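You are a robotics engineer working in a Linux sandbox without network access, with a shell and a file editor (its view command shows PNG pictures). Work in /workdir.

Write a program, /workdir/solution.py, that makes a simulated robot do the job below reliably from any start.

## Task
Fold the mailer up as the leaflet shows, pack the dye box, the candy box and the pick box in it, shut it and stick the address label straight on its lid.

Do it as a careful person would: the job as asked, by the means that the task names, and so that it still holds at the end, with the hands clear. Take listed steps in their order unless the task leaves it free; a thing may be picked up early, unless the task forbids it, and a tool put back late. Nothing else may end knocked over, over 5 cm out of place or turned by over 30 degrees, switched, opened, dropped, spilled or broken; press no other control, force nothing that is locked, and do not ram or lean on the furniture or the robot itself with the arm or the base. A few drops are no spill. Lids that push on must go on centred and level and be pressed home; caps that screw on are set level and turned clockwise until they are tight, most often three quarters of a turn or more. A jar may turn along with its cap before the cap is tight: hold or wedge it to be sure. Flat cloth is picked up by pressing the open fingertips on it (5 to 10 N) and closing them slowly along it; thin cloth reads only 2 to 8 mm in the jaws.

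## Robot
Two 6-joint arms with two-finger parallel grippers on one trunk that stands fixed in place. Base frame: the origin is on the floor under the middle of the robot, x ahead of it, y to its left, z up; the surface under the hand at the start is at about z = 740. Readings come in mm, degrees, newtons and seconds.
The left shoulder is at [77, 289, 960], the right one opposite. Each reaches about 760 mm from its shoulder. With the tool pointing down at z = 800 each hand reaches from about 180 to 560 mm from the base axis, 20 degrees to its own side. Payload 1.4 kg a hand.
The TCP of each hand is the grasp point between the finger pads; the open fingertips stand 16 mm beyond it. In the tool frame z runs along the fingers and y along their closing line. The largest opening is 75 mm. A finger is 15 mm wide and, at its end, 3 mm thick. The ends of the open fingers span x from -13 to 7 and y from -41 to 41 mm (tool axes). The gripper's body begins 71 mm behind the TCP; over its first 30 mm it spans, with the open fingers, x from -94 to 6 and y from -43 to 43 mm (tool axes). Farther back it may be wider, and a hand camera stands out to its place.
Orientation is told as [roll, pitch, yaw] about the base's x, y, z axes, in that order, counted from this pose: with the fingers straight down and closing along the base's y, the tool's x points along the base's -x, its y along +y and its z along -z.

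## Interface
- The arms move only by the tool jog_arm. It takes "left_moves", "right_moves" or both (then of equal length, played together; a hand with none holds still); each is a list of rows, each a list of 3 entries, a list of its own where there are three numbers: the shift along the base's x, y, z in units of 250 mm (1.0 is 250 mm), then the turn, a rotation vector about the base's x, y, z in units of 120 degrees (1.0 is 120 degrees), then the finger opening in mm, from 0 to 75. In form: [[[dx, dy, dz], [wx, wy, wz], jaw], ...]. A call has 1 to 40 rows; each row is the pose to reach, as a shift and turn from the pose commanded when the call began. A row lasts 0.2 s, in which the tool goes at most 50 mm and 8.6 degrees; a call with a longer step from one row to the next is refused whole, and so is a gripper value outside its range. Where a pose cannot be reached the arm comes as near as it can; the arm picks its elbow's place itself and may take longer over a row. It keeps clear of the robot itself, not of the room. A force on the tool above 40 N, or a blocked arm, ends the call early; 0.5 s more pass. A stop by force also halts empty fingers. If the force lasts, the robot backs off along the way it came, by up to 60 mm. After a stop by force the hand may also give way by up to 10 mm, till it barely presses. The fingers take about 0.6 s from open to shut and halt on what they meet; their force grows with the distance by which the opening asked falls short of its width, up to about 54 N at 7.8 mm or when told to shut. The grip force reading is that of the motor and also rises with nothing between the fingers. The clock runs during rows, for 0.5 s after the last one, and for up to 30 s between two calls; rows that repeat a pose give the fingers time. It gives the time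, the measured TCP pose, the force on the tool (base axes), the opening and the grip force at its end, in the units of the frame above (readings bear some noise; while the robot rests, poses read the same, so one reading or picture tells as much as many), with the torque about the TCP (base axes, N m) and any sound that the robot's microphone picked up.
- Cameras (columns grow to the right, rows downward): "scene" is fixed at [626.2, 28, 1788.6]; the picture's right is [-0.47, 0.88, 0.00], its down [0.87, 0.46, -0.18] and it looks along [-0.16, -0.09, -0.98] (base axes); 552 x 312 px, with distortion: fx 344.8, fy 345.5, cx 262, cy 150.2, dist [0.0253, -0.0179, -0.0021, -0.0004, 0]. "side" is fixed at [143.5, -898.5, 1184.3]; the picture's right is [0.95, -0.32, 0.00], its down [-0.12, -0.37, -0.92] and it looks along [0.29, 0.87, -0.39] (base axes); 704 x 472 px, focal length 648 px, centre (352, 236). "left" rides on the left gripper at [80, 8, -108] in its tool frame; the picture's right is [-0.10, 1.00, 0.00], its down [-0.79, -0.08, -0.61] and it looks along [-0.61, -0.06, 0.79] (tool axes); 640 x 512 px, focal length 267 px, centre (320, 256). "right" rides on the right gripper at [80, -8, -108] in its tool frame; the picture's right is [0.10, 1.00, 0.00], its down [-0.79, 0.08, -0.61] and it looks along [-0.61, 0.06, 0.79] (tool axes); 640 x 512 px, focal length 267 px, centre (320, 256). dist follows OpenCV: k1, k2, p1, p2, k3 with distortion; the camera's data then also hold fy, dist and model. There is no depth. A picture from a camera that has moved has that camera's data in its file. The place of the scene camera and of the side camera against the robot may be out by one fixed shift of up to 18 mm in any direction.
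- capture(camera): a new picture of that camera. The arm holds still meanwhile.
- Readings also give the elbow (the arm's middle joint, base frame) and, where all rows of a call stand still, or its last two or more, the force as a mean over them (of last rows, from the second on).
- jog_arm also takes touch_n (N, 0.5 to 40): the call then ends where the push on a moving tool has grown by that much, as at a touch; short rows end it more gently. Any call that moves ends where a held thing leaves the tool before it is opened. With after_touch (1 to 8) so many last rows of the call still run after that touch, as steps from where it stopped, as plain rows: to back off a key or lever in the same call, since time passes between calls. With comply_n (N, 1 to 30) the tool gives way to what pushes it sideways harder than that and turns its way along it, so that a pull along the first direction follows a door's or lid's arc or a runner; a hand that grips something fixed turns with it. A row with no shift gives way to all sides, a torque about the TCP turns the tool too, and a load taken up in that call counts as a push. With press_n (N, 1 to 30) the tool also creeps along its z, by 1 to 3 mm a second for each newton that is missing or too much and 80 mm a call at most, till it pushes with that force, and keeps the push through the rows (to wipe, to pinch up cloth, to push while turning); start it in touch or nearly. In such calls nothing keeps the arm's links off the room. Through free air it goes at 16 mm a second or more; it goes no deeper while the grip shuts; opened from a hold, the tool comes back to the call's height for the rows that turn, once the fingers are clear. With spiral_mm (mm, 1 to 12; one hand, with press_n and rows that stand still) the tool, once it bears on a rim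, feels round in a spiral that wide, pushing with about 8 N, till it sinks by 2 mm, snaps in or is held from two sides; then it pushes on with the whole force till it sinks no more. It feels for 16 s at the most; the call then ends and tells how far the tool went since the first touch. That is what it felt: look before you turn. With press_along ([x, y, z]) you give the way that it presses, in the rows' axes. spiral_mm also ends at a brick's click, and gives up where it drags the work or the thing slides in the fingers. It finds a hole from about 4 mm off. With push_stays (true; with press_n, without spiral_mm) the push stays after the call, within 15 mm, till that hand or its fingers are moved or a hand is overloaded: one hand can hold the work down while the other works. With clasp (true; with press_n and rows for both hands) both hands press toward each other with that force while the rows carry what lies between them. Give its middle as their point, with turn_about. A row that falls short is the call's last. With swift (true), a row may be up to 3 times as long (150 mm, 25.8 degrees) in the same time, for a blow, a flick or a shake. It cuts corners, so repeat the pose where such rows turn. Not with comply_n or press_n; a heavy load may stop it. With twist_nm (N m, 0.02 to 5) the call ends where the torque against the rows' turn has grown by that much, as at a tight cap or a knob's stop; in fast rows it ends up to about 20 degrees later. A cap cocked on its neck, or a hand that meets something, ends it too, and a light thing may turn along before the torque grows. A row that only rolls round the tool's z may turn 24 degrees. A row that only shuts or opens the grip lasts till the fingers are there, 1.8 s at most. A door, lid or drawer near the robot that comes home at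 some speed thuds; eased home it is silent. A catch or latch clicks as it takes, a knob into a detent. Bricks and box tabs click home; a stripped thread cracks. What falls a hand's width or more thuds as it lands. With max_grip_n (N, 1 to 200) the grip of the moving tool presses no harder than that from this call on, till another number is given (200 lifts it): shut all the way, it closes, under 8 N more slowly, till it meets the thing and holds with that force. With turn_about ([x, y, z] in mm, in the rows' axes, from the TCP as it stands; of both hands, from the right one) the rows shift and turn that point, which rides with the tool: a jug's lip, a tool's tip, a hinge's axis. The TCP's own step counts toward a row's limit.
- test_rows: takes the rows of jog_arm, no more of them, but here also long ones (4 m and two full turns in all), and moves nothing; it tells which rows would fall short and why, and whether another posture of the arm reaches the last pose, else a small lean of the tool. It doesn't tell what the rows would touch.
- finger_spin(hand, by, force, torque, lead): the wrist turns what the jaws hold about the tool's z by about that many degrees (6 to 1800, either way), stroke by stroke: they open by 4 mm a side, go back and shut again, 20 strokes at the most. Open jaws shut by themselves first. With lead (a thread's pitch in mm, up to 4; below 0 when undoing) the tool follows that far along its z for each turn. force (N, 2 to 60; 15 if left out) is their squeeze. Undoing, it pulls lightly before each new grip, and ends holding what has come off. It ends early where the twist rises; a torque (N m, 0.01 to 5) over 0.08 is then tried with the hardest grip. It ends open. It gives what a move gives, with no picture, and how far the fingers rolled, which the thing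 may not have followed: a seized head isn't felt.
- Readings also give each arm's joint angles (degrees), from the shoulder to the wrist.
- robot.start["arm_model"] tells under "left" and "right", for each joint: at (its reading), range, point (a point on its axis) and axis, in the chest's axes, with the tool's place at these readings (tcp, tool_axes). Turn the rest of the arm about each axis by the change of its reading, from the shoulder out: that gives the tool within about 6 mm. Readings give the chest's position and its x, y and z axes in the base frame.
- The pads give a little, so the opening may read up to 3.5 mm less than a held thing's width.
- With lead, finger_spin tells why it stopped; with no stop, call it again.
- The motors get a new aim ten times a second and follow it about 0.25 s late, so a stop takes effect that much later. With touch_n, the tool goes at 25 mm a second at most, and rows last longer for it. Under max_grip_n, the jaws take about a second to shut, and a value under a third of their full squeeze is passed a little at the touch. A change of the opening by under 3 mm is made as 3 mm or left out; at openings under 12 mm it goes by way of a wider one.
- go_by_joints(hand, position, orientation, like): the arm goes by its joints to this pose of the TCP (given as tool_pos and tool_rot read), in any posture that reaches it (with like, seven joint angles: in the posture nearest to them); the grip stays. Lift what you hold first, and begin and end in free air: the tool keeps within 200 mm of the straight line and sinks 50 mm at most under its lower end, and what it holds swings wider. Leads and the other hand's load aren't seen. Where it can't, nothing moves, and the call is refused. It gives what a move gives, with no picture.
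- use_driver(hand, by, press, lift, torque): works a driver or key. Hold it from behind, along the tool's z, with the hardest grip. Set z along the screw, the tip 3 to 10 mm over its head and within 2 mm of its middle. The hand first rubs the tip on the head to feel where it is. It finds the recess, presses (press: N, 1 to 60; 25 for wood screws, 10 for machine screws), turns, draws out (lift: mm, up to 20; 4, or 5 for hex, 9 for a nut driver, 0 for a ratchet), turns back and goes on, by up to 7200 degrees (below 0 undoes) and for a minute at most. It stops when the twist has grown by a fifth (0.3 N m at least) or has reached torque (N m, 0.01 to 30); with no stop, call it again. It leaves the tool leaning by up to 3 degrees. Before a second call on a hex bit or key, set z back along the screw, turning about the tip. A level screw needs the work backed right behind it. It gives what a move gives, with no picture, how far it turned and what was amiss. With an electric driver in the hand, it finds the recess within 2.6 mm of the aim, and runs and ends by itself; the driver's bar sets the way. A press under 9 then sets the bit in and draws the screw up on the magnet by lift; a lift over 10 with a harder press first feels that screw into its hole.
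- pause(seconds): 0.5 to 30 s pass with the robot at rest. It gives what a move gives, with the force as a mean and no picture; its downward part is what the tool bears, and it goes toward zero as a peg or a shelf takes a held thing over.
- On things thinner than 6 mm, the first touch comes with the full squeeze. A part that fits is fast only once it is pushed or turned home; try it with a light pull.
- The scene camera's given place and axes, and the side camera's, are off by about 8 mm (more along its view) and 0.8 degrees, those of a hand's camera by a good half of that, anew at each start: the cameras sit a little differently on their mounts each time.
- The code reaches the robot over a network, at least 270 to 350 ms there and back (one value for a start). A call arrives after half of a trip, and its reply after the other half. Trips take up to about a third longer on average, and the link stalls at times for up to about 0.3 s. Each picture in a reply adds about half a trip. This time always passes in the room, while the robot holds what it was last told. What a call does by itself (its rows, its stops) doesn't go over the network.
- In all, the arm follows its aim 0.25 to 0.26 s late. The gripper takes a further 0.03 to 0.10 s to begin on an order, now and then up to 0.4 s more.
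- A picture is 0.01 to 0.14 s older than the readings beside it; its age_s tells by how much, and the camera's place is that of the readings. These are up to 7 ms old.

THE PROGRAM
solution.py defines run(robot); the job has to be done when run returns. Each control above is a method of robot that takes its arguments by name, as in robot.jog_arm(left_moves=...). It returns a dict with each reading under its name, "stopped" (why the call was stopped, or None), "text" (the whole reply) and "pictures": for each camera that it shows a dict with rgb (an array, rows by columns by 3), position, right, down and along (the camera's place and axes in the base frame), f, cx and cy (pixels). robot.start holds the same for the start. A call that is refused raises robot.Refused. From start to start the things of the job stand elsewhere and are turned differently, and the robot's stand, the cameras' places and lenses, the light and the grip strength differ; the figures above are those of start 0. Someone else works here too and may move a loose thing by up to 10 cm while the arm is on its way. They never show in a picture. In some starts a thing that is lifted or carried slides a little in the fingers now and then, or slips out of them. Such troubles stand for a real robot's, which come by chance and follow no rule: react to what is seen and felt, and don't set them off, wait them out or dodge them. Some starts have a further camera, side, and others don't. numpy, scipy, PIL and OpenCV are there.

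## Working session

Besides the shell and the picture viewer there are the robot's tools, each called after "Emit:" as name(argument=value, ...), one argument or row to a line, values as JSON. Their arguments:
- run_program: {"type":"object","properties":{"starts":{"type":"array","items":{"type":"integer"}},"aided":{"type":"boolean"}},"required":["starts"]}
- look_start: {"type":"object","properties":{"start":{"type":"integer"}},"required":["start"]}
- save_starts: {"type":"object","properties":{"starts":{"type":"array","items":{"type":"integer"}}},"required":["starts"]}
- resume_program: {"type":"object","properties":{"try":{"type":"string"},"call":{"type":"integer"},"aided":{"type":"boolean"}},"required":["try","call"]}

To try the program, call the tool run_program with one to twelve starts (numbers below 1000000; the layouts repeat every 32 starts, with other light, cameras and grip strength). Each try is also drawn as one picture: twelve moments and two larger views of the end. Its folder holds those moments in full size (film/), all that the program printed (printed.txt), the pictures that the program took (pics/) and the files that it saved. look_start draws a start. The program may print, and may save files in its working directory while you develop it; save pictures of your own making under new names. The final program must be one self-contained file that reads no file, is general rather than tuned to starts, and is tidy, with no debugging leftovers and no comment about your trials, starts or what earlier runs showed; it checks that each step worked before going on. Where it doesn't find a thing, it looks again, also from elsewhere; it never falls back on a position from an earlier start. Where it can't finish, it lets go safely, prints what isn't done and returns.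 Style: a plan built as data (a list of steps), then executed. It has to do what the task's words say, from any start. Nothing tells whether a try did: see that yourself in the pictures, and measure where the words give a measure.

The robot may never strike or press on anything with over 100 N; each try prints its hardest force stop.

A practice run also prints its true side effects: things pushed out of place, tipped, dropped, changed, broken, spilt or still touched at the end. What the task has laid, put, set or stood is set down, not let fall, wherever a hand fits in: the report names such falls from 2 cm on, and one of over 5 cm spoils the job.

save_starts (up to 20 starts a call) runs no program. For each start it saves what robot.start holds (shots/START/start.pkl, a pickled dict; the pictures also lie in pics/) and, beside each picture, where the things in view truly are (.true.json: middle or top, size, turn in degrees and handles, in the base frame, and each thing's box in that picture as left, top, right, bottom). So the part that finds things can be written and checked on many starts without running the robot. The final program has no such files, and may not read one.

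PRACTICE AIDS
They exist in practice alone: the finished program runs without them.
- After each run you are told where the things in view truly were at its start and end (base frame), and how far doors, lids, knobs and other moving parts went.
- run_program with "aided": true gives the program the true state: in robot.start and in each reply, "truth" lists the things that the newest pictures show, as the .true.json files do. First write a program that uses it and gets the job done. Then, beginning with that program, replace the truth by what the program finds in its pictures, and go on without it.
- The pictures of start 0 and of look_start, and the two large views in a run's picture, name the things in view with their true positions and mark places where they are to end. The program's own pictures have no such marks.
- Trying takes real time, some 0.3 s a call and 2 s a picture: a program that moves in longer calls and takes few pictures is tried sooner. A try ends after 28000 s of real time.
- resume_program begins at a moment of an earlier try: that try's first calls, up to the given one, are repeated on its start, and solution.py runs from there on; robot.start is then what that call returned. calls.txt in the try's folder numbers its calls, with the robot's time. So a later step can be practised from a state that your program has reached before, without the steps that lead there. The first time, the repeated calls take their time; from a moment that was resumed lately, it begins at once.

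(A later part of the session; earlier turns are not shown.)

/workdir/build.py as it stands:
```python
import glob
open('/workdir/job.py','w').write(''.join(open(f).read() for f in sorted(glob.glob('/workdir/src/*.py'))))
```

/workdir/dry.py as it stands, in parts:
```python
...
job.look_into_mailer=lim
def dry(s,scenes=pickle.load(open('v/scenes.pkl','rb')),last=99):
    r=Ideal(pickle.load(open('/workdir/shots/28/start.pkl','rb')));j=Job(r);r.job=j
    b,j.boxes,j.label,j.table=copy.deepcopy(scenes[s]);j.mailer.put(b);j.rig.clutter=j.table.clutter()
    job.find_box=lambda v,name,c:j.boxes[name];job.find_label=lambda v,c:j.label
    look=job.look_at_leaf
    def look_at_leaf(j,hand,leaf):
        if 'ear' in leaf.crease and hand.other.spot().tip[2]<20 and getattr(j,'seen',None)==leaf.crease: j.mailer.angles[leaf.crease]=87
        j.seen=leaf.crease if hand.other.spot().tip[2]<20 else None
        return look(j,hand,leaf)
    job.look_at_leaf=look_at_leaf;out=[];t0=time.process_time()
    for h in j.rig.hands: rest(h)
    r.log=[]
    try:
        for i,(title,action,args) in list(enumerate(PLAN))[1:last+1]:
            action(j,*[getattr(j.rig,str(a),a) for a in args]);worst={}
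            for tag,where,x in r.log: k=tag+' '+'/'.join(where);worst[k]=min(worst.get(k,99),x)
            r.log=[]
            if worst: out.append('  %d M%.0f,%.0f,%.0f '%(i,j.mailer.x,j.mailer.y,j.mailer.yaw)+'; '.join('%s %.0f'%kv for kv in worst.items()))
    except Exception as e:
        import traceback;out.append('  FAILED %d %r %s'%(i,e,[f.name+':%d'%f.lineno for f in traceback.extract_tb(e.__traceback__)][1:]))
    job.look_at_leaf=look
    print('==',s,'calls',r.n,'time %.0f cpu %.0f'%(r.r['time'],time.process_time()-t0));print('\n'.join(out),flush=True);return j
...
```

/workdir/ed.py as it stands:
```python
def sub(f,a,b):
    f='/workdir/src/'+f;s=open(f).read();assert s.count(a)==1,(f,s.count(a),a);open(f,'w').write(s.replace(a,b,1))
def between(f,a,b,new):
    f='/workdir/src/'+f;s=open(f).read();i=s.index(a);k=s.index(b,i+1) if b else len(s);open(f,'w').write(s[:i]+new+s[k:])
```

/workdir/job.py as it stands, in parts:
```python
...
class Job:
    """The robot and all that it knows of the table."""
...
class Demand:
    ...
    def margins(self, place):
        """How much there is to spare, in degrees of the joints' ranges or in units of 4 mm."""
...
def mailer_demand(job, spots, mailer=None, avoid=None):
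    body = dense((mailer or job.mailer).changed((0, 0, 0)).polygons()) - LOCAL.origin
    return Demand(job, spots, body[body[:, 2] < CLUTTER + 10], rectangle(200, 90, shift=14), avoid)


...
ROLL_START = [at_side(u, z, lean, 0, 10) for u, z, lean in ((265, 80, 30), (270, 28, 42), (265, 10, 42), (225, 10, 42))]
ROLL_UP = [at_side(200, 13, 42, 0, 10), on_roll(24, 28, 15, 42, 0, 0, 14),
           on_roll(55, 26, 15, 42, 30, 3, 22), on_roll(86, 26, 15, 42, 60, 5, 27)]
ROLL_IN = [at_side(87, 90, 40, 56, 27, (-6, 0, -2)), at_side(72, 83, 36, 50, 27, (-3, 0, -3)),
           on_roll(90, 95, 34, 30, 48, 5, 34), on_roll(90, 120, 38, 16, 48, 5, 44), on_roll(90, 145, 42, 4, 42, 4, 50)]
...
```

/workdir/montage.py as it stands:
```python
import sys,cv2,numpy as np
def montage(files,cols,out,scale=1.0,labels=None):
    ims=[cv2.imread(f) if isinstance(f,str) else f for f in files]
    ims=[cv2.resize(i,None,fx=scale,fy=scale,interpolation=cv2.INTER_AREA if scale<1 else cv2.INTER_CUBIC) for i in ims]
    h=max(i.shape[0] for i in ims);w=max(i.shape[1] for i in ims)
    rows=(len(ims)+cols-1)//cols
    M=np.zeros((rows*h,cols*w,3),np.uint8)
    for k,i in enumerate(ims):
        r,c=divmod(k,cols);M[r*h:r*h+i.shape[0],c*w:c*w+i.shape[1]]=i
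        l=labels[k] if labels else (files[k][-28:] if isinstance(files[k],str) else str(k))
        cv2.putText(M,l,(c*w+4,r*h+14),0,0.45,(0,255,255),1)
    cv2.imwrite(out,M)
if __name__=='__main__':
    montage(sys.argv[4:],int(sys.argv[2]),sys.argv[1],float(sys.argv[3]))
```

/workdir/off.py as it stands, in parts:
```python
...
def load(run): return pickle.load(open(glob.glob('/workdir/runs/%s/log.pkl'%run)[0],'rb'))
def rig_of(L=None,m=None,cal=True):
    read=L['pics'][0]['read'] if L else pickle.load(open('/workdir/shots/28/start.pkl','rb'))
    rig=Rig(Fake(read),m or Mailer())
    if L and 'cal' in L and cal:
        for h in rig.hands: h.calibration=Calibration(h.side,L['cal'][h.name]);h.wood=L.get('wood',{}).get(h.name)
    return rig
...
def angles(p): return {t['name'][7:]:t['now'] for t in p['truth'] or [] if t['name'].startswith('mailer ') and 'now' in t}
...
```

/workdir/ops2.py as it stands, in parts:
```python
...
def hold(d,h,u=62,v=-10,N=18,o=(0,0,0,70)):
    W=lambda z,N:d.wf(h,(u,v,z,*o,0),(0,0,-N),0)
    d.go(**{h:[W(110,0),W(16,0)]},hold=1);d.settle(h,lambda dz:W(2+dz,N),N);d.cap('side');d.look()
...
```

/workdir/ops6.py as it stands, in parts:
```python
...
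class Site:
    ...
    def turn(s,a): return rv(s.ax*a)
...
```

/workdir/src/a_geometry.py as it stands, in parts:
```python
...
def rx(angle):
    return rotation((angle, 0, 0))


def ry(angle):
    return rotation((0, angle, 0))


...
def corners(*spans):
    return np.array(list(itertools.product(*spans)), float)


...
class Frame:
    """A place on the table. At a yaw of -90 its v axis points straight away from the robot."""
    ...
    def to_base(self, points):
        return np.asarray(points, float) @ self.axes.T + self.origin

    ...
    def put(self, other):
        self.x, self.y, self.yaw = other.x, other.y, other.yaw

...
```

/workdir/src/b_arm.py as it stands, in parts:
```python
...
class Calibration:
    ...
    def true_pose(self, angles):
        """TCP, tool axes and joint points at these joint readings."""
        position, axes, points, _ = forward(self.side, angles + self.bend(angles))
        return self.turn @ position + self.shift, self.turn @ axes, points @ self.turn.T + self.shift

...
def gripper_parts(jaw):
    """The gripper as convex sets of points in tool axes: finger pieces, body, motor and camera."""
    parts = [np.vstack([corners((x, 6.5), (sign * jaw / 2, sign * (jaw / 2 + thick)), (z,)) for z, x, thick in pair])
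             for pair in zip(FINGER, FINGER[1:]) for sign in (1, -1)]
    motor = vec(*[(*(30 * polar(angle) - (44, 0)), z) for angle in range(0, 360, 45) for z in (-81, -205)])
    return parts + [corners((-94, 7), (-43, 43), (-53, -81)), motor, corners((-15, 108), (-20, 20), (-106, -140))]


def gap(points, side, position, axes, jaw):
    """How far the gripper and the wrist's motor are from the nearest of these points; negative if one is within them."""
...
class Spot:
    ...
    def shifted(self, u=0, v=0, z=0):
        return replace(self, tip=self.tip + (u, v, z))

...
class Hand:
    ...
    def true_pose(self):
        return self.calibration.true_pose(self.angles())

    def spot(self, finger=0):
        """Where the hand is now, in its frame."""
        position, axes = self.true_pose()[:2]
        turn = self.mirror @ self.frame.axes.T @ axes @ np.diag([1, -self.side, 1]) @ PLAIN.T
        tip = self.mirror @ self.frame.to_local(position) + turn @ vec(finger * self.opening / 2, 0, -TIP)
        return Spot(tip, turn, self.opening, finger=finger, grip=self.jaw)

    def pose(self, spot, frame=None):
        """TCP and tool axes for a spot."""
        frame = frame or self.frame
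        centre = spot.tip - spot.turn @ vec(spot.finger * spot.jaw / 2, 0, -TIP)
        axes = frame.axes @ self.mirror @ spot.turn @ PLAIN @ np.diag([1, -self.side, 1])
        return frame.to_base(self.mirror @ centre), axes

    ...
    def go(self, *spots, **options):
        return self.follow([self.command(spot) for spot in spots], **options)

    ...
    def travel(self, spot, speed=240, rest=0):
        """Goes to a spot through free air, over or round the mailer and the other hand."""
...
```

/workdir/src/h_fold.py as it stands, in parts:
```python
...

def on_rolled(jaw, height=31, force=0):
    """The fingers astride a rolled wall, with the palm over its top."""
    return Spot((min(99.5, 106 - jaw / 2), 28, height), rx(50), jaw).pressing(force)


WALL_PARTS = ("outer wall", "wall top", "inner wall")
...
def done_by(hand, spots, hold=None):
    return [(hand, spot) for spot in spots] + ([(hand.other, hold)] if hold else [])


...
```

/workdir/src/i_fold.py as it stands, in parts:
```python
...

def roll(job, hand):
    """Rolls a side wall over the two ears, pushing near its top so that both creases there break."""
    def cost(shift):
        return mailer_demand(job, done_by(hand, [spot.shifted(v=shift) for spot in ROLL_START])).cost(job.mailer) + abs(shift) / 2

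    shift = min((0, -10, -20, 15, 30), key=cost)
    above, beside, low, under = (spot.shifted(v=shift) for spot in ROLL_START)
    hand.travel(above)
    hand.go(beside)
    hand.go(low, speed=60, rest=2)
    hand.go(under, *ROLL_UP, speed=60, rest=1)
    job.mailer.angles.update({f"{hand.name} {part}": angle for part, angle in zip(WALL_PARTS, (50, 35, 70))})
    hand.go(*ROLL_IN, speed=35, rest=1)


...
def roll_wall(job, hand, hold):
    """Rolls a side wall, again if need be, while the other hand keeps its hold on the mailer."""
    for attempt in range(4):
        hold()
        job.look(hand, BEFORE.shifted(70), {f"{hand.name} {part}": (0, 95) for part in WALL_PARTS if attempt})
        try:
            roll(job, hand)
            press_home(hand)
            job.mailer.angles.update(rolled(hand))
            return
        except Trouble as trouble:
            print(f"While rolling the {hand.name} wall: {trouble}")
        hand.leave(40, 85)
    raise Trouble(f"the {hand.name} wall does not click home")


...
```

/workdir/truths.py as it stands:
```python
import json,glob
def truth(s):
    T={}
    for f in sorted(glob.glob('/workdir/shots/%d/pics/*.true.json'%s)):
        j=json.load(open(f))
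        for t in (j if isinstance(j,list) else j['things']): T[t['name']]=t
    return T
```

```bash
cd /workdir; timeout 50 python3 - <<'E'
from off import *
import truths
T=truths.truth(29);print({k:{a:b for a,b in v.items() if a in('centre','size','yaw')} for k,v in T.items() if 'feeder' in k or 'label' in k})
f=Frame(492,-260,-96);sz=[v for k,v in T.items() if 'feeder' in k][0]['size']
feeder=f.to_base(corners(np.linspace(-sz[0]/2,sz[0]/2,15),np.linspace(-sz[1]/2,sz[1]/2,15),np.linspace(0,sz[2],8)))
box=Frame(350,-348,0).to_base(corners(np.linspace(-40,40,9),np.linspace(-25,25,6),(15,)))
for run,ns in (('146_start189',(411,412,413,422,434)),('146_start157',(415,416))):
    L=load(run);rig=rig_of(L);h=rig.right
    for m in L['moves']:
        if m['n'] in ns:
            rig.last=m['read'];p,R,J=h.true_pose();P=[q@R.T+p for q in gripper_parts(0)]
            low=np.vstack(P[8:]);print(run,m['n'],'feeder gap',round(gap(feeder,-1,p,R,0)),'box gap',round(gap(box,-1,p,R,0)),'lowest',low[low[:,2].argmin()],'cam',P[-1][P[-1][:,2].argsort()[:2]].ravel(),'joints',J[3:].ravel())
h.frame=Frame(358,26,-90)
for name,sp in (('low',ROLL_START[2].shifted(v=-20)),('under',ROLL_START[3].shifted(v=-20)),('up0',ROLL_UP[0]),('up1',ROLL_UP[1])):
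    print(name,[(b,l,round(gap(feeder,-1,*h.pose(replace(sp,turn=rx(b)@sp.turn@ry(-l))),0)),round(gap(box,-1,*h.pose(replace(sp,turn=rx(b)@sp.turn@ry(-l))),0))) for b,l in((0,0),(8,0),(0,10),(8,10))])
E
```

```text
{'address label': {'centre': [457.0, -257.0, 815.0], 'size': [95.0, 95.0, 0.0], 'yaw': -96.0}}
Traceback (most recent call last):
  File "<stdin>", line 4, in <module>
IndexError: list index out of range
```

```bash
cd /workdir; timeout 50 python3 - <<'E'
from off import *
import truths
sz=[v['size'] for s in range(32) for k,v in truths.truth(s).items() if 'feeder' in k][:1];print(sz);sz=sz[0] if sz else (110,110,74)
f=Frame(492,-260,-96)
feeder=f.to_base(corners(np.linspace(-sz[0]/2,sz[0]/2,15),np.linspace(-sz[1]/2,sz[1]/2,15),np.linspace(0,sz[2],8)))
lab=Frame(457,-257,-96).to_base(corners(np.linspace(-47,47,9),np.linspace(-47,47,9),(75,)))
box=Frame(350,-348,0).to_base(corners(np.linspace(-40,40,9),np.linspace(-25,25,6),(15,)))
for run,ns in (('146_start189',(411,412,413,422,434)),('146_start157',(415,416))):
    L=load(run);rig=rig_of(L);h=rig.right
    for m in L['moves']:
        if m['n'] in ns:
            rig.last=m['read'];p,R,J=h.true_pose();P=[q@R.T+p for q in gripper_parts(0)]
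            low=np.vstack(P[8:]);print(run,m['n'],'gaps',[round(gap(o,-1,p,R,0)) for o in (feeder,lab,box)],'lowest',low[low[:,2].argmin()],'cam',P[-1][P[-1][:,2].argsort()[:4]].ravel())
h.frame=Frame(358,26,-90)
for name,sp in (('low',ROLL_START[2].shifted(v=-20)),('under',ROLL_START[3].shifted(v=-20)),('up0',ROLL_UP[0]),('up1',ROLL_UP[1])):
    print(name,[(b,l,[round(gap(o,-1,*h.pose(replace(sp,turn=rx(b)@sp.turn@ry(-l))),0)) for o in (feeder,lab,box)]) for b,l in((0,0),(8,0),(0,10),(8,10))])
E
```

```text
[[120.0, 118.0, 75.0]]
146_start189 411 gaps [18, 0, 22] lowest [ 306.2 -324.6  789.8] cam [ 198.5 -341.2  830.4  320.3 -341.6  847.5  194.8 -363.3  856.   194.9 -310.8  856.1]
146_start189 412 gaps [17, 1, 18] lowest [ 308.  -317.6  775.5] cam [ 199.4 -337.5  812.2  320.6 -336.6  833.   195.4 -360.6  836.8  194.6 -308.2  838.9]
146_start189 413 gaps [18, 1, 22] lowest [ 306.7 -314.9  778.8] cam [ 198.2 -330.8  817.8  319.8 -332.7  836.6  194.  -353.2  843.1  194.7 -300.7  843.8]
146_start189 422 gaps [-1, -18, 17] lowest [ 326.3 -321.8  778.3] cam [ 217.5 -341.2  814.8  338.7 -341.8  835.5  213.2 -364.6  839.1  213.  -312.2  842. ]
146_start189 434 gaps [-4, -22, 20] lowest [ 330.1 -320.1  779.8] cam [ 221.1 -339.   815.6  342.3 -341.1  836.6  216.5 -362.8  839.5  216.8 -310.4  843.3]
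146_start157 415 gaps [28, 10, 26] lowest [ 295.9 -321.   789.9] cam [ 187.8 -338.7  829.2  309.4 -338.4  847.7  184.  -361.   854.5  183.8 -308.5  855.1]
146_start157 416 gaps [26, 10, 17] lowest [ 299.9 -316.4  771.6] cam [ 191.5 -336.9  808.5  312.6 -333.9  829.5  187.7 -359.5  833.6  186.2 -307.1  834.6]
low [(0, 0, [18, 2, 15]), (8, 0, [21, 8, 15]), (0, 10, [20, 2, 25]), (8, 10, [25, 8, 24])]
under [(0, 0, [22, 4, 45]), (8, 0, [25, 9, 44]), (0, 10, [24, 5, 59]), (8, 10, [29, 11, 58])]
up0 [(0, 0, [5, -12, 65]), (8, 0, [8, -7, 64]), (0, 10, [7, -12, 81]), (8, 10, [12, -6, 80])]
up1 [(0, 0, [8, -5, 98]), (8, 0, [14, 3, 96]), (0, 10, [12, 2, 112]), (8, 10, [24, 14, 110])]
```

```bash
cd /workdir; python3 - <<'E'
from ed import *
between('i_fold.py','def roll(job, hand):','    job.mailer.angles.update({f"{hand.name} {part}": angle for part, angle in zip(WALL_PARTS','''def roll(job, hand, cramped):
    """Rolls a side wall over the two ears, pushing near its top so that both creases there break."""
    def cost(shift):
        return mailer_demand(job, done_by(hand, [spot.shifted(v=shift) for spot in ROLL_START])).cost(job.mailer) + abs(shift) / 2

    shift = min((0, -10, -20, 15, 30), key=cost)
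    spots = [spot.shifted(v=shift) for spot in ROLL_START] + ROLL_UP
    if cramped or mailer_demand(job, done_by(hand, spots[:6])).margins(job.mailer)[1] < 0:
        spots = [drawn_in(spot, -26) for spot in ROLL_START] + [drawn_in(spot, -18) for spot in ROLL_UP[:2]] + ROLL_UP[2:]
    above, beside, low, *up = spots
    hand.travel(above)
    hand.go(beside)
    hand.go(low, speed=60, rest=2)
    hand.go(*up, speed=60, rest=1)
''')
sub('i_fold.py','''    for attempt in range(4):
        hold()
''','''    cramped = False
    for attempt in range(4):
        hold()
''')
sub('i_fold.py','''            roll(job, hand)
''','''            roll(job, hand, cramped)
''')
sub('i_fold.py','''            print(f"While rolling the {hand.name} wall: {trouble}")
''','''            print(f"While rolling the {hand.name} wall: {trouble}")
            cramped = isinstance(trouble, Stopped) and hand.spot().tip[0] > 190
''')
sub('h_fold.py','''def on_rolled(jaw''','''def drawn_in(spot, shift):
    """A spot at a side wall, moved along it, with the hand leaning more toward the robot and less outward."""
    return replace(spot.shifted(v=shift), turn=rx(10) @ spot.turn @ ry(-6))


def on_rolled(jaw''')
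E
python3 build.py; cat > m29.py <<'E'
from off import *
scenes=pickle.load(open('v/scenes.pkl','rb'))
class R:
    class Refused(Exception): pass
    start=pickle.load(open('/workdir/shots/28/start.pkl','rb'))
for s,pl in ((29,(358,26,-90)),(29,(344,29,-89)),(27,(348,-26,-92)),(2,(364,11,-90)),(31,(383,23,-96)),(24,(369,41,-90)),(19,(392,82,-72)),(1,(381,75,-84)),(12,(358,0,-87)),(0,(423,-34,-90)),(17,(403,-15,-90))):
    j=Job(R());b,j.boxes,j.label,j.table=copy.deepcopy(scenes[s]);j.mailer.put(Frame(*pl));j.boxes={};h=j.rig.right
    a=[p.shifted(v=-20) for p in ROLL_START]+ROLL_UP[:2];b=[drawn_in(p,-26) for p in ROLL_START]+[drawn_in(p,-18) for p in ROLL_UP[:2]]
    print(s,pl,[mailer_demand(j,done_by(h,x)).margins(j.mailer)[[0,1,6]] for x in (a,b)])
E
timeout 40 python3 m29.py
```

```text
29 (358, 26, -90) [array([38.9, -5.9,  3.8]), array([24.7,  1.6, -2.7])]
29 (344, 29, -89) [array([36.9, -3.4,  1.7]), array([22.7,  4. , -4.3])]
27 (348, -26, -92) [array([36.5,  5.5, -0.9]), array([21.4, 10. , -6.4])]
2 (364, 11, -90) [array([41.1,  2.9,  5.3]), array([26.3,  8.4, -1.2])]
31 (383, 23, -96) [array([34.8, -0.6,  1. ]), array([22.6,  7.5, -4.3])]
24 (369, 41, -90) [array([41. ,  7.1,  6.5]), array([27.4, 11.7,  0.1])]
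19 (392, 82, -72) [array([38.5,  1.6, 37.9]), array([48. ,  1.5, 28.7])]
1 (381, 75, -84) [array([45.1,  2.7, 18. ]), array([39.5,  4.9, 10.7])]
12 (358, 0, -87) [array([45.1,  8.7,  8. ]), array([29.5, 15.9,  1.3])]
0 (423, -34, -90) [array([44.8,  8.8, 20. ]), array([42.7, 15.3, 13.6])]
17 (403, -15, -90) [array([45. , 28.2, 15. ]), array([36.7, 35.6,  8.6])]
```

```bash
cd /workdir; cat > m29.py <<'E'
from off import *
scenes=pickle.load(open('v/scenes.pkl','rb'))
class R:
    class Refused(Exception): pass
    start=pickle.load(open('/workdir/shots/28/start.pkl','rb'))
j=Job(R());b,j.boxes,j.label,j.table=copy.deepcopy(scenes[29]);j.boxes={};h=j.rig.right
for s1,s2,bk,ln in ((-20,0,0,0),(-26,-18,0,0),(-26,-22,0,-6),(-26,-22,0,-10),(-26,-22,4,-10),(-26,-22,-4,-10),(-26,-26,3,-8)):
    d=lambda p,s:replace(p.shifted(v=s),turn=rx(bk)@p.turn@ry(ln))
    o=[]
    for pl in ((358,26,-90),(350,27,-90),(344,29,-89)):
        j.mailer.put(Frame(*pl));o.append(mailer_demand(j,done_by(h,[d(p,s1) for p in ROLL_START]+[d(p,s2) for p in ROLL_UP[:2]])).margins(j.mailer)[[0,1,6]])
    print(s1,s2,bk,ln,*o)
j.mailer.put(Frame(358,26,-90))
print([mailer_demand(j,done_by(h,[p])).margins(j.mailer)[1].round(1) for p in [q.shifted(v=-20) for q in ROLL_START]+ROLL_UP])
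E
timeout 40 python3 m29.py
```

```text
-20 0 0 0 [38.9 -5.9  3.8] [36.9 -3.9  1.8] [36.9 -3.4  1.7]
-26 -18 0 0 [34.4 -1.9  2.3] [32.4  0.7  0.3] [32.4  1.3  0.2]
-26 -22 0 -6 [33.2 -0.4  2.6] [31.2  2.3  0.9] [31.2  2.7  0.8]
-26 -22 0 -10 [33.4  0.8  2.6] [31.4  2.6  0.6] [31.4  3.2  0.6]
-26 -22 4 -10 [29.5  1.6  0.6] [27.6  3.5 -1.1] [27.5  4.1 -1.1]
-26 -22 -4 -10 [37.3 -0.2  4.5] [35.3  1.9  2.5] [35.3  2.6  2.4]
-26 -26 3 -8 [29.4  2.   0.5] [27.5  4.  -0.5] [27.4  4.2 -0.6]
[np.float64(14.5), np.float64(0.6), np.float64(-1.2), np.float64(-1.7), np.float64(-5.9), np.float64(3.5), np.float64(9.4), np.float64(12.6)]
```

```bash
cd /workdir; python3 - <<'E'
from ed import *
between('i_fold.py','def roll(job, hand, cramped):','    job.mailer.angles.update({f"{hand.name} {part}": angle for part, angle in zip(WALL_PARTS','''def roll(job, hand, cramped):
    """Rolls a side wall over the two ears, pushing near its top so that both creases there break."""
    def cost(shift):
        return mailer_demand(job, done_by(hand, [spot.shifted(v=shift) for spot in ROLL_START])).cost(job.mailer) + abs(shift) / 2

    shift = min((0, -10, -20, 15, 30), key=cost)
    above, beside, low, *up = ROLL_CRAMPED if cramped else [spot.shifted(v=shift) for spot in ROLL_START] + ROLL_UP
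    hand.travel(above)
    hand.go(beside)
    hand.go(low, speed=60, rest=2)
    hand.go(*up, speed=60, rest=1)
''')
sub('i_fold.py','''    cramped = False
    for attempt in range(4):
''','''    cramped = mailer_demand(job, done_by(hand, ROLL_UP)).margins(job.mailer)[1] < -4
    for attempt in range(4):
''')
sub('i_fold.py','''cramped = isinstance(trouble, Stopped) and hand.spot().tip[0] > 190''','''cramped = isinstance(trouble, Stopped) and hand.spot().tip[0] > 190 and not cramped''')
between('h_fold.py','def drawn_in(spot, shift):','def on_rolled(jaw','')
sub('h_fold.py','''ROLL_IN = [''','''ROLL_CRAMPED = [replace(spot.shifted(v=-24), turn=spot.turn @ ry(-9)) for spot in ROLL_START + ROLL_UP[:2]] + ROLL_UP[2:]
ROLL_IN = [''')
E
python3 build.py; cp job.py solution.py; python3 -m pyflakes solution.py 2>&1 | head; diff old/solution_143.py solution.py; timeout 100 python3 - <<'E'
from off import *
scenes=pickle.load(open('v/scenes.pkl','rb'))
class R:
    class Refused(Exception): pass
    start=pickle.load(open('/workdir/shots/28/start.pkl','rb'))
j=Job(R());b,j.boxes,j.label,j.table=copy.deepcopy(scenes[29]);j.boxes={};h=j.rig.right
for pl in ((358,26,-90),(344,29,-89)):
    j.mailer.put(Frame(*pl));print(mailer_demand(j,done_by(h,ROLL_UP)).margins(j.mailer),mailer_demand(j,done_by(h,ROLL_CRAMPED)).margins(j.mailer))
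E
timeout 100 python3 dry.py 2 2>&1 | tail -8 | cut -c1-200
```

```text
python3.13: No module named pyflakes
29a30,33
> class Stopped(Trouble):
>     """A hand was stopped on its way, as by too much force."""
> 
> 
455c459
<             raise Trouble(f"the {self.name} hand was stopped: {stopped}")
---
>             raise Stopped(f"the {self.name} hand was stopped: {stopped}")
467a472,479
>     def land(self, spot):
>         """Sets the fingertips down and has them press, less deep if they meet too much force. Returns how high above the spot."""
>         for height in (3, 6, 9):
>             with suppress(Stopped):
>                 self.go(*[spot.pressing(0).shifted(z=height - 6)] * 2, spot.shifted(z=height), speed=30, rest=1)
>                 return height
>         raise Trouble(f"the {self.name} hand meets something on its way down")
> 
470,473c482,486
<         height, touch = 3.0, [spot.pressing(0).shifted(z=-3)] * 2
<         for _ in range(4):
<             self.go(*touch, spot.shifted(z=height), speed=30, rest=1)
<             excess, touch = spot.push[2] + max(-self.push()[2], self.force - 9) - 3, []
---
>         height = self.land(spot)
>         for attempt in range(4):
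>             if attempt:
>                 self.go(spot.shifted(z=height), speed=30, rest=1)
>             excess = spot.push[2] + max(-self.push()[2], self.force - 9) - 3
1431d1443
< ON_FLAT_FRONT = Spot((30, -76, 2), rx(15) @ ry(22) @ rz(90)).raised().pressing(18)
1435a1448,1452
> def on_flat_front(lean=15):
>     """Shut fingers on the flat front wall, leaning away from where the rest of the blank comes up."""
>     return Spot((30, -66 - lean / 1.5, 2), rx(lean) @ ry(22) @ rz(90)).raised().pressing(18)
> 
> 
1482a1500
> ROLL_CRAMPED = [replace(spot.shifted(v=-24), turn=spot.turn @ ry(-9)) for spot in ROLL_START + ROLL_UP[:2]] + ROLL_UP[2:]
1504c1522
<     return done_by(hand, [tipped_up(0), tipped_up(TIPPED_UP)], ON_FLAT_FRONT)
---
>     return done_by(hand, [tipped_up(0), tipped_up(TIPPED_UP)], on_flat_front())
1704c1722,1723
<     with held_down(hand.other, ON_FLAT_FRONT):
---
>     to_foot = gap(FOOT, hand.other.side, *hand.other.pose(on_flat_front()), 0)
>     with held_down(hand.other, on_flat_front(np.interp(to_foot, (12, 28), (9, 15)))):
1725c1744,1745
<         if min(each.leeway([spot]) for each, spot in front_stroke_work(hand)) < 0:
---
>         reach, *_, to_foot = mailer_demand(job, front_stroke_work(hand)).margins(job.mailer)
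>         if reach < 0 or to_foot < 1.5:
1805c1825
< def roll(job, hand):
---
> def roll(job, hand, cramped):
1811c1831
<     above, beside, low, under = (spot.shifted(v=shift) for spot in ROLL_START)
---
>     above, beside, low, *up = ROLL_CRAMPED if cramped else [spot.shifted(v=shift) for spot in ROLL_START] + ROLL_UP
1815c1835
<     hand.go(under, *ROLL_UP, speed=60, rest=1)
---
>     hand.go(*up, speed=60, rest=1)
1842a1863
>     cramped = mailer_demand(job, done_by(hand, ROLL_UP)).margins(job.mailer)[1] < -4
1847c1868
<             roll(job, hand)
---
>             roll(job, hand, cramped)
1852a1874
>             cramped = isinstance(trouble, Stopped) and hand.spot().tip[0] > 190 and not cramped
[ 31.   -5.9  -1.2 127.   46.8  47.9   6.9] [ 31.    0.7  -1.2 127.   46.8  47.9   2.8]
[ 29.   -3.4   3.1 127.   42.8  43.9   4.8] [ 29.    3.1   3.1 127.   42.8  43.9   0.9]
  15 M372,-52,-104 slab r fold_left_wall/take_wall 5; WRIST l fold_left_wall/grip 11; WRIST l fold_left_wall 8; card l rest/travel 9; WRIST r fold_left_wall/carry 10; slab r fold_left_wall/carry 4; sl
  16 M372,-52,-104 WRIST l set_box_down/miss 10
  17 M372,-52,-104 WRIST l set_box_down/miss 10; WRIST l put_in_mailer/set_box_down 11; WRIST l set_box_down/grip 13
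  19 M372,-52,-104 WRIST l held_by_front/take_wall 14; WRIST l take_wall/pinch 14
  21 M372,-52,-104 WRIST l held_by_front/take_wall 14; WRIST l take_wall/pinch 14; WRIST l release_wall/grip 11
  22 M372,-52,-104 other l shut_lid/shut_from_upright 20
  23 M372,-52,-104 clutter r take_label -9; clutter r take_label/peel 6; reach r take_label/peel 1
  24 M372,-52,-104 other r stick_label 13
```

Emit:
run_program(
  starts=[334,337,340,343,344,346,348,349,351,354],
  aided=false,
)

```text
start 334: the program ran to its end; ended at 1545 s after 714 calls; force stops 0; side effects: none; picture: runs/147_start334/film.png
truly, at the start (base frame, mm): mailer middle [476.0, -186.0, 741.0], turned 14.0 degrees; dye box middle [282.0, 76.0, 748.0], turned -79.0 degrees; mailer inside top [475.0, -182.0, 743.0], turned 14.0 degrees; candy box middle [692.0, 82.0, 748.0], turned 125.0 degrees; pick box middle [341.0, -442.0, 748.0], turned 95.0 degrees; address label middle [537.0, -398.0, 815.0], turned -88.0 degrees; mailer left lid wing middle [318.0, -32.0, 741.0], turned to 0.0 degrees (shut 90.0, open 0.0); mailer left front ear middle [375.0, -305.0, 741.0], turned to -0.0 degrees (shut 90.0, open 0.0); mailer left back ear middle [331.0, -125.0, 741.0], turned to 0.0 degrees (shut 90.0, open 0.0); mailer left wall top middle [304.0, -227.0, 741.0], turned to -0.0 degrees (shut 90.0, open 0.0); mailer left inner wall middle [267.0, -236.0, 741.0], turned to -0.0 degrees (shut 90.0, open 0.0); mailer left outer wall middle [341.0, -218.0, 741.0], turned to -0.0 degrees (shut 90.0, open 0.0); mailer lid middle [432.0, -4.0, 741.0], turned to -0.0 degrees (shut 90.0, open 0.0); mailer tuck flap middle [412.0, 82.0, 741.0], turned to -0.0 degrees (shut 90.0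, open 0.0); mailer front wall middle [498.0, -277.0, 741.0], turned to 0.0 degrees (shut 90.0, open 0.0); mailer back wall middle [454.0, -94.0, 741.0], turned to -0.0 degrees (shut 90.0, open 0.0)
truly, at the end (base frame, mm): mailer middle [390.0, -91.0, 741.0], turned -103.0 degrees; dye box middle [387.0, -90.0, 751.0], turned -12.0 degrees; mailer inside top [394.0, -92.0, 743.0], turned -103.0 degrees; candy box middle [387.0, -91.0, 767.0], turned 169.0 degrees; pick box middle [386.0, -94.0, 782.0], turned 169.0 degrees; address label middle [386.0, -98.0, 811.0], turned -102.0 degrees; fresh egg middle [318.0, 306.0, 772.0], turned -90.0 degrees; fresh egg middle [318.0, 368.0, 772.0], turned -90.0 degrees; fresh egg middle [390.0, 306.0, 772.0], turned -90.0 degrees; fresh egg middle [390.0, 368.0, 772.0], turned -90.0 degrees; fresh egg middle [318.0, 430.0, 772.0], turned -90.0 degrees; pulp tray middle [354.0, 368.0, 749.0], turned -90.0 degrees; fresh egg middle [390.0, 430.0, 772.0], turned -90.0 degrees; mailer right wall top middle [367.0, -188.0, 812.0], turned to 80.8 degrees (shut 90.0, open 0.0); mailer right outer wall middle [366.0, -192.0, 777.0], turned to 89.7 degrees (shut 90.0, open 0.0); mailer right lid wing middle [370.0, -181.0, 783.0], turned to 89.2 degrees (shut 90.0, open 0.0)
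truly, parts that move: mailer left lid wing turns from 90 (shut) to 0 (open) degrees: 0 at the start, 0 to 161.3 on the way, 89.2 at the end; mailer left front ear turns from 90 (shut) to 0 (open) degrees: -0 at the start, -44.1 to 157.1 on the way, 89.5 at the end; mailer left back ear turns from 90 (shut) to 0 (open) degrees: 0 at the start, 0 to 161.9 on the way, 89.5 at the end; mailer left wall top turns from 90 (shut) to 0 (open) degrees: -0 at the start, -1 to 97.6 on the way, 83.9 at the end; mailer left inner wall turns from 90 (shut) to 0 (open) degrees: -0 at the start, -0 to 109.8 on the way, 95.5 at the end; mailer left outer wall turns from 90 (shut) to 0 (open) degrees: -0 at the start, -2.5 to 90.4 on the way, 89.6 at the end; mailer lid turns from 90 (shut) to 0 (open) degrees: -0 at the start, -11.9 to 91.3 on the way, 91.3 at the end; mailer tuck flap turns from 90 (shut) to 0 (open) degrees: -0 at the start, -0.9 to 149.2 on the way, 88.4 at the end

start 337: the program ran to its end; ended at 1425 s after 680 calls; force stops 0; side effects: none; picture: runs/147_start337/film.png
truly, at the start (base frame, mm): mailer middle [417.0, -70.0, 741.0], turned -64.0 degrees; dye box middle [339.0, 260.0, 748.0], turned -129.0 degrees; mailer inside top [421.0, -68.0, 743.0], turned -64.0 degrees; candy box middle [452.0, 275.0, 748.0], turned -16.0 degrees; pick box middle [337.0, -327.0, 748.0], turned -145.0 degrees; address label middle [631.0, -251.0, 815.0], turned -73.0 degrees; mailer left inner wall middle [322.0, 122.0, 741.0], turned to 0.0 degrees (shut 90.0, open 0.0); mailer left wall top middle [339.0, 88.0, 741.0], turned to 0.0 degrees (shut 90.0, open 0.0); mailer left outer wall middle [356.0, 54.0, 741.0], turned to -0.0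 degrees (shut 90.0, open 0.0); mailer left front ear middle [278.0, 2.0, 741.0], turned to -0.0 degrees (shut 90.0, open 0.0); mailer left back ear middle [445.0, 84.0, 741.0], turned to 0.0 degrees (shut 90.0, open 0.0); mailer left lid wing middle [532.0, 118.0, 741.0], turned to 0.0 degrees (shut 90.0, open 0.0); mailer front wall middle [333.0, -112.0, 741.0], turned to 0.0 degrees (shut 90.0, open 0.0); mailer back wall middle [502.0, -29.0, 741.0], turned to -0.0 degrees (shut 90.0, open 0.0); fresh egg middle [318.0, 406.0, 772.0], turned -90.0 degrees; fresh egg middle [390.0, 406.0, 772.0], turned -90.0 degrees
truly, at the end (base frame, mm): mailer middle [401.0, -17.0, 741.0], turned -90.0 degrees; dye box middle [397.0, -16.0, 751.0], turned -175.0 degrees; mailer inside top [405.0, -17.0, 743.0], turned -90.0 degrees; candy box middle [397.0, -18.0, 767.0], turned 179.0 degrees; pick box middle [397.0, -18.0, 782.0], turned 178.0 degrees; address label middle [396.0, -20.0, 811.0], turned -90.0 degrees; fresh egg middle [318.0, 406.0, 772.0], turned -90.0 degrees; fresh egg middle [390.0, 406.0, 772.0], turned -90.0 degrees; fresh egg middle [318.0, 468.0, 772.0], turned -90.0 degrees; fresh egg middle [390.0, 468.0, 772.0], turned -90.0 degrees; pulp tray middle [354.0, 468.0, 749.0], turned -90.0 degrees; fresh egg middle [318.0, 530.0, 772.0], turned -90.0 degrees; fresh egg middle [390.0, 530.0, 772.0], turned -90.0 degrees; mailer right wall top middle [401.0, -117.0, 812.0], turned to 80.5 degrees (shut 90.0, open 0.0); mailer right front ear middle [368.0, -117.0, 775.0], turned to 89.5 degrees (shut 90.0, open 0.0); mailer right outer wall middle [401.0, -120.0, 777.0], turned to 89.7 degrees (shut 90.0, open 0.0)
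truly, parts that move: mailer left inner wall turns from 90 (shut) to 0 (open) degrees: 0 at the start, 0 to 108.3 on the way, 98.3 at the end; mailer left wall top turns from 90 (shut) to 0 (open) degrees: 0 at the start, -0.8 to 98 on the way, 81 at the end; mailer left outer wall turns from 90 (shut) to 0 (open) degrees: -0 at the start, -0.5 to 90.2 on the way, 89.7 at the end; mailer left front ear turns from 90 (shut) to 0 (open) degrees: -0 at the start, -44.6 to 157 on the way, 89.5 at the end; mailer left back ear turns from 90 (shut) to 0 (open) degrees: 0 at the start, 0 to 159.1 on the way, 89.5 at the end; mailer left lid wing turns from 90 (shut) to 0 (open) degrees: 0 at the start, 0 to 158.3 on the way, 89.2 at the end; mailer front wall turns from 90 (shut) to 0 (open) degrees: 0 at the start, 0 to 152.4 on the way, 89.3 at the end; mailer back wall turns from 90 (shut) to 0 (open) degrees: -0 at the start, -7.8 to 91.1 on the way, 91.1 at the end

start 340: the program ran to its end; ended at 1448 s after 677 calls; force stops 0; side effects: none; picture: runs/147_start340/film.png
truly, at the start (base frame, mm): mailer middle [370.0, -91.0, 741.0], turned -109.0 degrees; dye box middle [326.0, 147.0, 748.0], turned -26.0 degrees; mailer inside top [374.0, -93.0, 743.0], turned -109.0 degrees; candy box middle [590.0, 70.0, 748.0], turned -169.0 degrees; pick box middle [384.0, -417.0, 748.0], turned -176.0 degrees; address label middle [651.0, -428.0, 815.0], turned -86.0 degrees; mailer left front ear middle [324.0, 58.0, 741.0], turned to -0.0 degrees (shut 90.0, open 0.0); mailer front wall middle [282.0, -61.0, 741.0], turned to 0.0 degrees (shut 90.0, open 0.0); mailer left outer wall middle [415.0, 40.0, 741.0], turned to -0.0 degrees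 (shut 90.0, open 0.0); mailer left wall top middle [428.0, 76.0, 741.0], turned to 0.0 degrees (shut 90.0, open 0.0); mailer left inner wall middle [440.0, 112.0, 741.0], turned to 0.0 degrees (shut 90.0, open 0.0); mailer right front ear middle [241.0, -181.0, 741.0], turned to -0.0 degrees (shut 90.0, open 0.0); mailer left back ear middle [499.0, -2.0, 741.0], turned to 0.0 degrees (shut 90.0, open 0.0); fresh egg middle [318.0, 306.0, 772.0], turned -90.0 degrees; mailer back wall middle [459.0, -122.0, 741.0], turned to -0.0 degrees (shut 90.0, open 0.0); fresh egg middle [390.0, 306.0, 772.0], turned -90.0 degrees
truly, at the end (base frame, mm): mailer middle [398.0, -88.0, 741.0], turned -100.0 degrees; dye box middle [393.0, -87.0, 751.0], turned -9.0 degrees; mailer inside top [402.0, -89.0, 743.0], turned -100.0 degrees; candy box middle [396.0, -91.0, 767.0], turned 170.0 degrees; pick box middle [396.0, -89.0, 782.0], turned 170.0 degrees; address label middle [393.0, -91.0, 811.0], turned -98.0 degrees; fresh egg middle [318.0, 368.0, 772.0], turned -90.0 degrees; fresh egg middle [318.0, 306.0, 772.0], turned -90.0 degrees; fresh egg middle [390.0, 368.0, 772.0], turned -90.0 degrees; fresh egg middle [390.0, 306.0, 772.0], turned -90.0 degrees; fresh egg middle [318.0, 430.0, 772.0], turned -90.0 degrees; pulp tray middle [354.0, 368.0, 749.0], turned -90.0 degrees; fresh egg middle [390.0, 430.0, 772.0], turned -90.0 degrees; mailer right wall top middle [380.0, -187.0, 812.0], turned to 80.7 degrees (shut 90.0, open 0.0); mailer right outer wall middle [379.0, -190.0, 777.0], turned to 89.7 degrees (shut 90.0, open 0.0); mailer right front ear middle [347.0, -181.0, 775.0], turned to 89.5 degrees (shut 90.0, open 0.0)
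truly, parts that move: mailer left front ear turns from 90 (shut) to 0 (open) degrees: -0 at the start, -45.4 to 157.3 on the way, 89.5 at the end; mailer front wall turns from 90 (shut) to 0 (open) degrees: 0 at the start, 0 to 152.6 on the way, 89.3 at the end; mailer left outer wall turns from 90 (shut) to 0 (open) degrees: -0 at the start, -1.1 to 90.3 on the way, 89.7 at the end; mailer left wall top turns from 90 (shut) to 0 (open) degrees: 0 at the start, -1.4 to 98 on the way, 81.3 at the end; mailer left inner wall turns from 90 (shut) to 0 (open) degrees: 0 at the start, 0 to 110 on the way, 98.1 at the end; mailer right front ear turns from 90 (shut) to 0 (open) degrees: -0 at the start, -45.4 to 157 on the way, 89.5 at the end; mailer left back ear turns from 90 (shut) to 0 (open) degrees: 0 at the start, 0 to 158.7 on the way, 89.5 at the end; mailer back wall turns from 90 (shut) to 0 (open) degrees: -0 at the start, -8.9 to 91.1 on the way, 91.1 at the end

start 343: the program ran to its end; ended at 1532 s after 736 calls; force stops 1, the hardest at 40 N; side effects: none; picture: runs/147_start343/film.png
truly, at the start (base frame, mm): mailer middle [373.0, -153.0, 741.0], turned -113.0 degrees; dye box middle [385.0, 154.0, 748.0], turned 4.0 degrees; mailer inside top [377.0, -155.0, 743.0], turned -113.0 degrees; candy box middle [627.0, 125.0, 748.0], turned -72.0 degrees; pick box middle [483.0, -460.0, 748.0], turned -81.0 degrees; address label middle [632.0, -425.0, 815.0], turned -118.0 degrees; mailer left front ear middle [337.0, -1.0, 741.0], turned to -0.0 degrees (shut 90.0, open 0.0); mailer front wall middle [287.0, -117.0, 741.0], turned to 0.0 degrees (shut 90.0, open 0.0); mailer left outer wall middle [427.0, -25.0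, 741.0], turned to -0.0 degrees (shut 90.0, open 0.0); mailer left wall top middle [442.0, 10.0, 741.0], turned to 0.0 degrees (shut 90.0, open 0.0); mailer left inner wall middle [456.0, 45.0, 741.0], turned to 0.0 degrees (shut 90.0, open 0.0); fresh egg middle [318.0, 256.0, 772.0], turned -90.0 degrees; fresh egg middle [390.0, 256.0, 772.0], turned -90.0 degrees; mailer right inner wall middle [289.0, -351.0, 741.0], turned to 0.0 degrees (shut 90.0, open 0.0); mailer left back ear middle [507.0, -73.0, 741.0], turned to 0.0 degrees (shut 90.0, open 0.0); fresh egg middle [318.0, 318.0, 772.0], turned -90.0 degrees
truly, at the end (base frame, mm): mailer middle [404.0, -94.0, 741.0], turned -104.0 degrees; dye box middle [405.0, -94.0, 751.0], turned -15.0 degrees; mailer inside top [407.0, -95.0, 743.0], turned -104.0 degrees; candy box middle [405.0, -94.0, 767.0], turned -13.0 degrees; pick box middle [401.0, -97.0, 782.0], turned -15.0 degrees; address label middle [403.0, -93.0, 811.0], turned -101.0 degrees; fresh egg middle [318.0, 318.0, 772.0], turned -90.0 degrees; fresh egg middle [318.0, 380.0, 772.0], turned -90.0 degrees; fresh egg middle [390.0, 318.0, 772.0], turned -90.0 degrees; fresh egg middle [390.0, 380.0, 772.0], turned -90.0 degrees; fresh egg middle [318.0, 256.0, 772.0], turned -90.0 degrees; pulp tray middle [354.0, 318.0, 749.0], turned -90.0 degrees; fresh egg middle [390.0, 256.0, 772.0], turned -90.0 degrees; mailer right wall top middle [379.0, -191.0, 812.0], turned to 81.1 degrees (shut 90.0, open 0.0); rack handle middle [307.0, 455.0, 762.0], turned -90.0 degrees; water beaker middle [432.0, 438.0, 773.0], turned -90.0 degrees
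truly, parts that move: mailer left front ear turns from 90 (shut) to 0 (open) degrees: -0 at the start, -46 to 157.6 on the way, 89.5 at the end; mailer front wall turns from 90 (shut) to 0 (open) degrees: 0 at the start, 0 to 152.7 on the way, 89.3 at the end; mailer left outer wall turns from 90 (shut) to 0 (open) degrees: -0 at the start, -0.5 to 90.3 on the way, 89.6 at the end; mailer left wall top turns from 90 (shut) to 0 (open) degrees: 0 at the start, -1 to 98 on the way, 85.9 at the end; mailer left inner wall turns from 90 (shut) to 0 (open) degrees: 0 at the start, 0 to 112.7 on the way, 93.5 at the end; mailer right inner wall turns from 90 (shut) to 0 (open) degrees: 0 at the start, 0 to 109.6 on the way, 98.2 at the end; mailer left back ear turns from 90 (shut) to 0 (open) degrees: 0 at the start, 0 to 159.2 on the way, 89.5 at the end; mailer right wall top turns from 90 (shut) to 0 (open) degrees: 0 at the start, -1 to 97.7 on the way, 81.1 at the end
While stroking the right back ear: the right hand was stopped: stopped in row 6 (right hand): the force on the tool passed its limit at 40 N (the readings are from after the stop); the commanded pose is now the measured one

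start 344: the program ran to its end; ended at 1310 s after 636 calls; force stops 9, the hardest at 47 N; side effects: none; picture: runs/147_start344/film.png
truly, at the start (base frame, mm): mailer middle [379.0, -37.0, 741.0], turned -121.0 degrees; dye box middle [259.0, 203.0, 748.0], turned 169.0 degrees; mailer inside top [383.0, -39.0, 743.0], turned -121.0 degrees; candy box middle [372.0, 237.0, 748.0], turned -92.0 degrees; pick box middle [290.0, -337.0, 748.0], turned -31.0 degrees; address label middle [485.0, -357.0, 815.0], turned -103.0 degrees; mailer left front ear middle [365.0, 119.0, 741.0], turned to -0.0 degrees (shut 90.0, open 0.0); mailer right back ear middle [394.0, -193.0, 741.0], turned to 0.0 degrees (shut 90.0, open 0.0); mailer right wall top middle [289.0, -188.0, 741.0], turned to 0.0 degrees (shut 90.0, open 0.0); mailer right inner wall middle [269.0, -221.0, 741.0], turned to 0.0 degrees (shut 90.0, open 0.0); mailer front wall middle [299.0, 12.0, 741.0], turned to 0.0 degrees (shut 90.0, open 0.0); mailer right outer wall middle [308.0, -155.0, 741.0], turned to -0.0 degrees (shut 90.0, open 0.0); mailer right lid wing middle [479.0, -234.0, 741.0], turned to 0.0 degrees (shut 90.0, open 0.0); mailer left outer wall middle [451.0, 82.0, 741.0], turned to -0.0 degrees (shut 90.0, open 0.0); mailer left wall top middle [470.0, 115.0, 741.0], turned to 0.0 degrees (shut 90.0, open 0.0); label feeder middle [520.0, -365.0, 777.0], turned -103.0 degrees
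truly, at the end (base frame, mm): mailer middle [505.0, 61.0, 742.0], turned -76.0 degrees; dye box middle [549.0, 279.0, 748.0], turned 94.0 degrees; mailer inside top [509.0, 62.0, 744.0], turned -76.0 degrees; candy box middle [651.0, 270.0, 748.0], turned 180.0 degrees; pick box middle [273.0, -348.0, 748.0], turned -89.0 degrees; address label middle [432.0, -270.0, 740.0], turned 151.0 degrees; fresh egg middle [340.0, 356.0, 772.0], turned -90.0 degrees; fresh egg middle [268.0, 356.0, 772.0], turned -90.0 degrees; fresh egg middle [340.0, 418.0, 772.0], turned -90.0 degrees; fresh egg middle [268.0, 418.0, 772.0], turned -90.0 degrees; pulp tray middle [304.0, 418.0, 749.0], turned -90.0 degrees; fresh egg middle [340.0, 480.0, 772.0], turned -90.0 degrees; fresh egg middle [268.0, 480.0, 772.0], turned -90.0 degrees; mailer left inner wall middle [454.0, 268.0, 751.0], turned to 14.6 degrees (shut 90.0, open 0.0); label feeder middle [494.0, -391.0, 778.0], turned -100.0 degrees; cooker lid middle [487.0, 428.0, 778.0], turned -88.0 degrees
truly, parts that move: mailer left front ear turns from 90 (shut) to 0 (open) degrees: -0 at the start, -43.1 to 157.4 on the way, 87.7 at the end; mailer right back ear turns from 90 (shut) to 0 (open) degrees: 0 at the start, 0 to 160.1 on the way, 88.3 at the end; mailer right wall top turns from 90 (shut) to 0 (open) degrees: 0 at the start, -2.8 to 63.7 on the way, 7.5 at the end; mailer right inner wall turns from 90 (shut) to 0 (open) degrees: 0 at the start, 0 to 144.8 on the way, 80.9 at the end; mailer front wall turns from 90 (shut) to 0 (open) degrees: 0 at the start, 0 to 152 on the way, 91.3 at the end; mailer right outer wall turns from 90 (shut) to 0 (open) degrees: -0 at the start, -0.5 to 90.5 on the way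, 51.4 at the end; mailer right lid wing turns from 90 (shut) to 0 (open) degrees: 0 at the start, -1.2 to 12.4 on the way, 5.4 at the end; mailer left outer wall turns from 90 (shut) to 0 (open) degrees: -0 at the start, -0.1 to 3 on the way, 0.1 at the end
w 4 (right hand): the force on the tool passed its limit at 40 N (the readings are from after the stop); the commanded pose is now the measured one
While rolling the right wall: its tabs do not click
While rolling the right wall: the right hand was stopped: stopped in row 2 (right hand): the force on the tool passed its limit at 40 N (the readings are from after the stop); the commanded pose is now the measured one
While rolling the right wall: the wall has not come along
Could not roll the right wall: the right wall does not click home
While rolling the right wall: its tabs do not click
While rolling the right wall: the right hand was stopped: stopped in row 4 (right hand): the force on the tool passed its limit at 40 N (the readings are from after the stop); the commanded pose is now the measured one
While rolling the right wall: the right hand was stopped: stopped in row 5 (right hand): the force on the tool passed its limit at 40 N (the readings are from after the stop); the commanded pose is now the measured one
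While rolling the right wall: the right hand was stopped: stopped in row 4 (right hand): the force on the tool passed its limit at 47 N (the readings are from after the stop); the commanded pose is now the measured one
Could not roll the right wall: the right wall does not click home
While rolling the right wall: the right hand was stopped: stopped in row 2 (right hand): the force on the tool passed its limit at 40 N (the readings are from after the stop); the commanded pose is now the measured one
While rolling the right wall: the right hand was stopped: stopped in row 4 (right hand): the force on the tool passed its limit at 40 N (the readings are from after the stop); the commanded pose is now the measured one
While rolling the right wall: the right hand was stopped: stopped in row 2 (right hand): the force on the tool passed its limit at 45 N (the readings are from after the stop); the commanded pose is now the measured one
While rolling the right wall: the right hand was stopped: stopped in row 9 (right hand): the force on the tool passed its limit at 41 N (the readings are from after the stop); the commanded pose is now the measured one
Could not roll the right wall: the right wall does not click home
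Not done: roll the right wall, roll the left wall, pack the dye box, pack the candy box, pack the pick box, fold the right wing, fold the left wing, fold the tuck flap, shut the lid, take the label, stick the label on, press the label down

start 346: the program ran to its end; ended at 1444 s after 673 calls; force stops 0; side effects: none; picture: runs/147_start346/film.png
truly, at the start (base frame, mm): mailer middle [371.0, -60.0, 741.0], turned -111.0 degrees; dye box middle [516.0, 242.0, 748.0], turned -37.0 degrees; mailer inside top [375.0, -61.0, 743.0], turned -111.0 degrees; candy box middle [326.0, 183.0, 748.0], turned 8.0 degrees; pick box middle [283.0, -394.0, 748.0], turned 111.0 degrees; address label middle [616.0, -345.0, 815.0], turned -111.0 degrees; mailer left front ear middle [328.0, 91.0, 741.0], turned to -0.0 degrees (shut 90.0, open 0.0); mailer front wall middle [283.0, -27.0, 741.0], turned to 0.0 degrees (shut 90.0, open 0.0); mailer right wall top middle [309.0, -226.0, 741.0], turned to 0.0 degrees (shut 90.0, open 0.0); mailer right outer wall middle [322.0, -190.0, 741.0], turned to -0.0 degrees (shut 90.0, open 0.0); mailer right inner wall middle [295.0, -261.0, 741.0], turned to 0.0 degrees (shut 90.0, open 0.0); mailer right back ear middle [413.0, -211.0, 741.0], turned to 0.0 degrees (shut 90.0, open 0.0); mailer left outer wall middle [419.0, 70.0, 741.0], turned to -0.0 degrees (shut 90.0, open 0.0); mailer right front ear middle [240.0, -146.0, 741.0], turned to -0.0 degrees (shut 90.0, open 0.0); mailer left wall top middle [433.0, 105.0, 741.0], turned to 0.0 degrees (shut 90.0, open 0.0); mailer left inner wall middle [446.0, 141.0, 741.0], turned to 0.0 degrees (shut 90.0, open 0.0)
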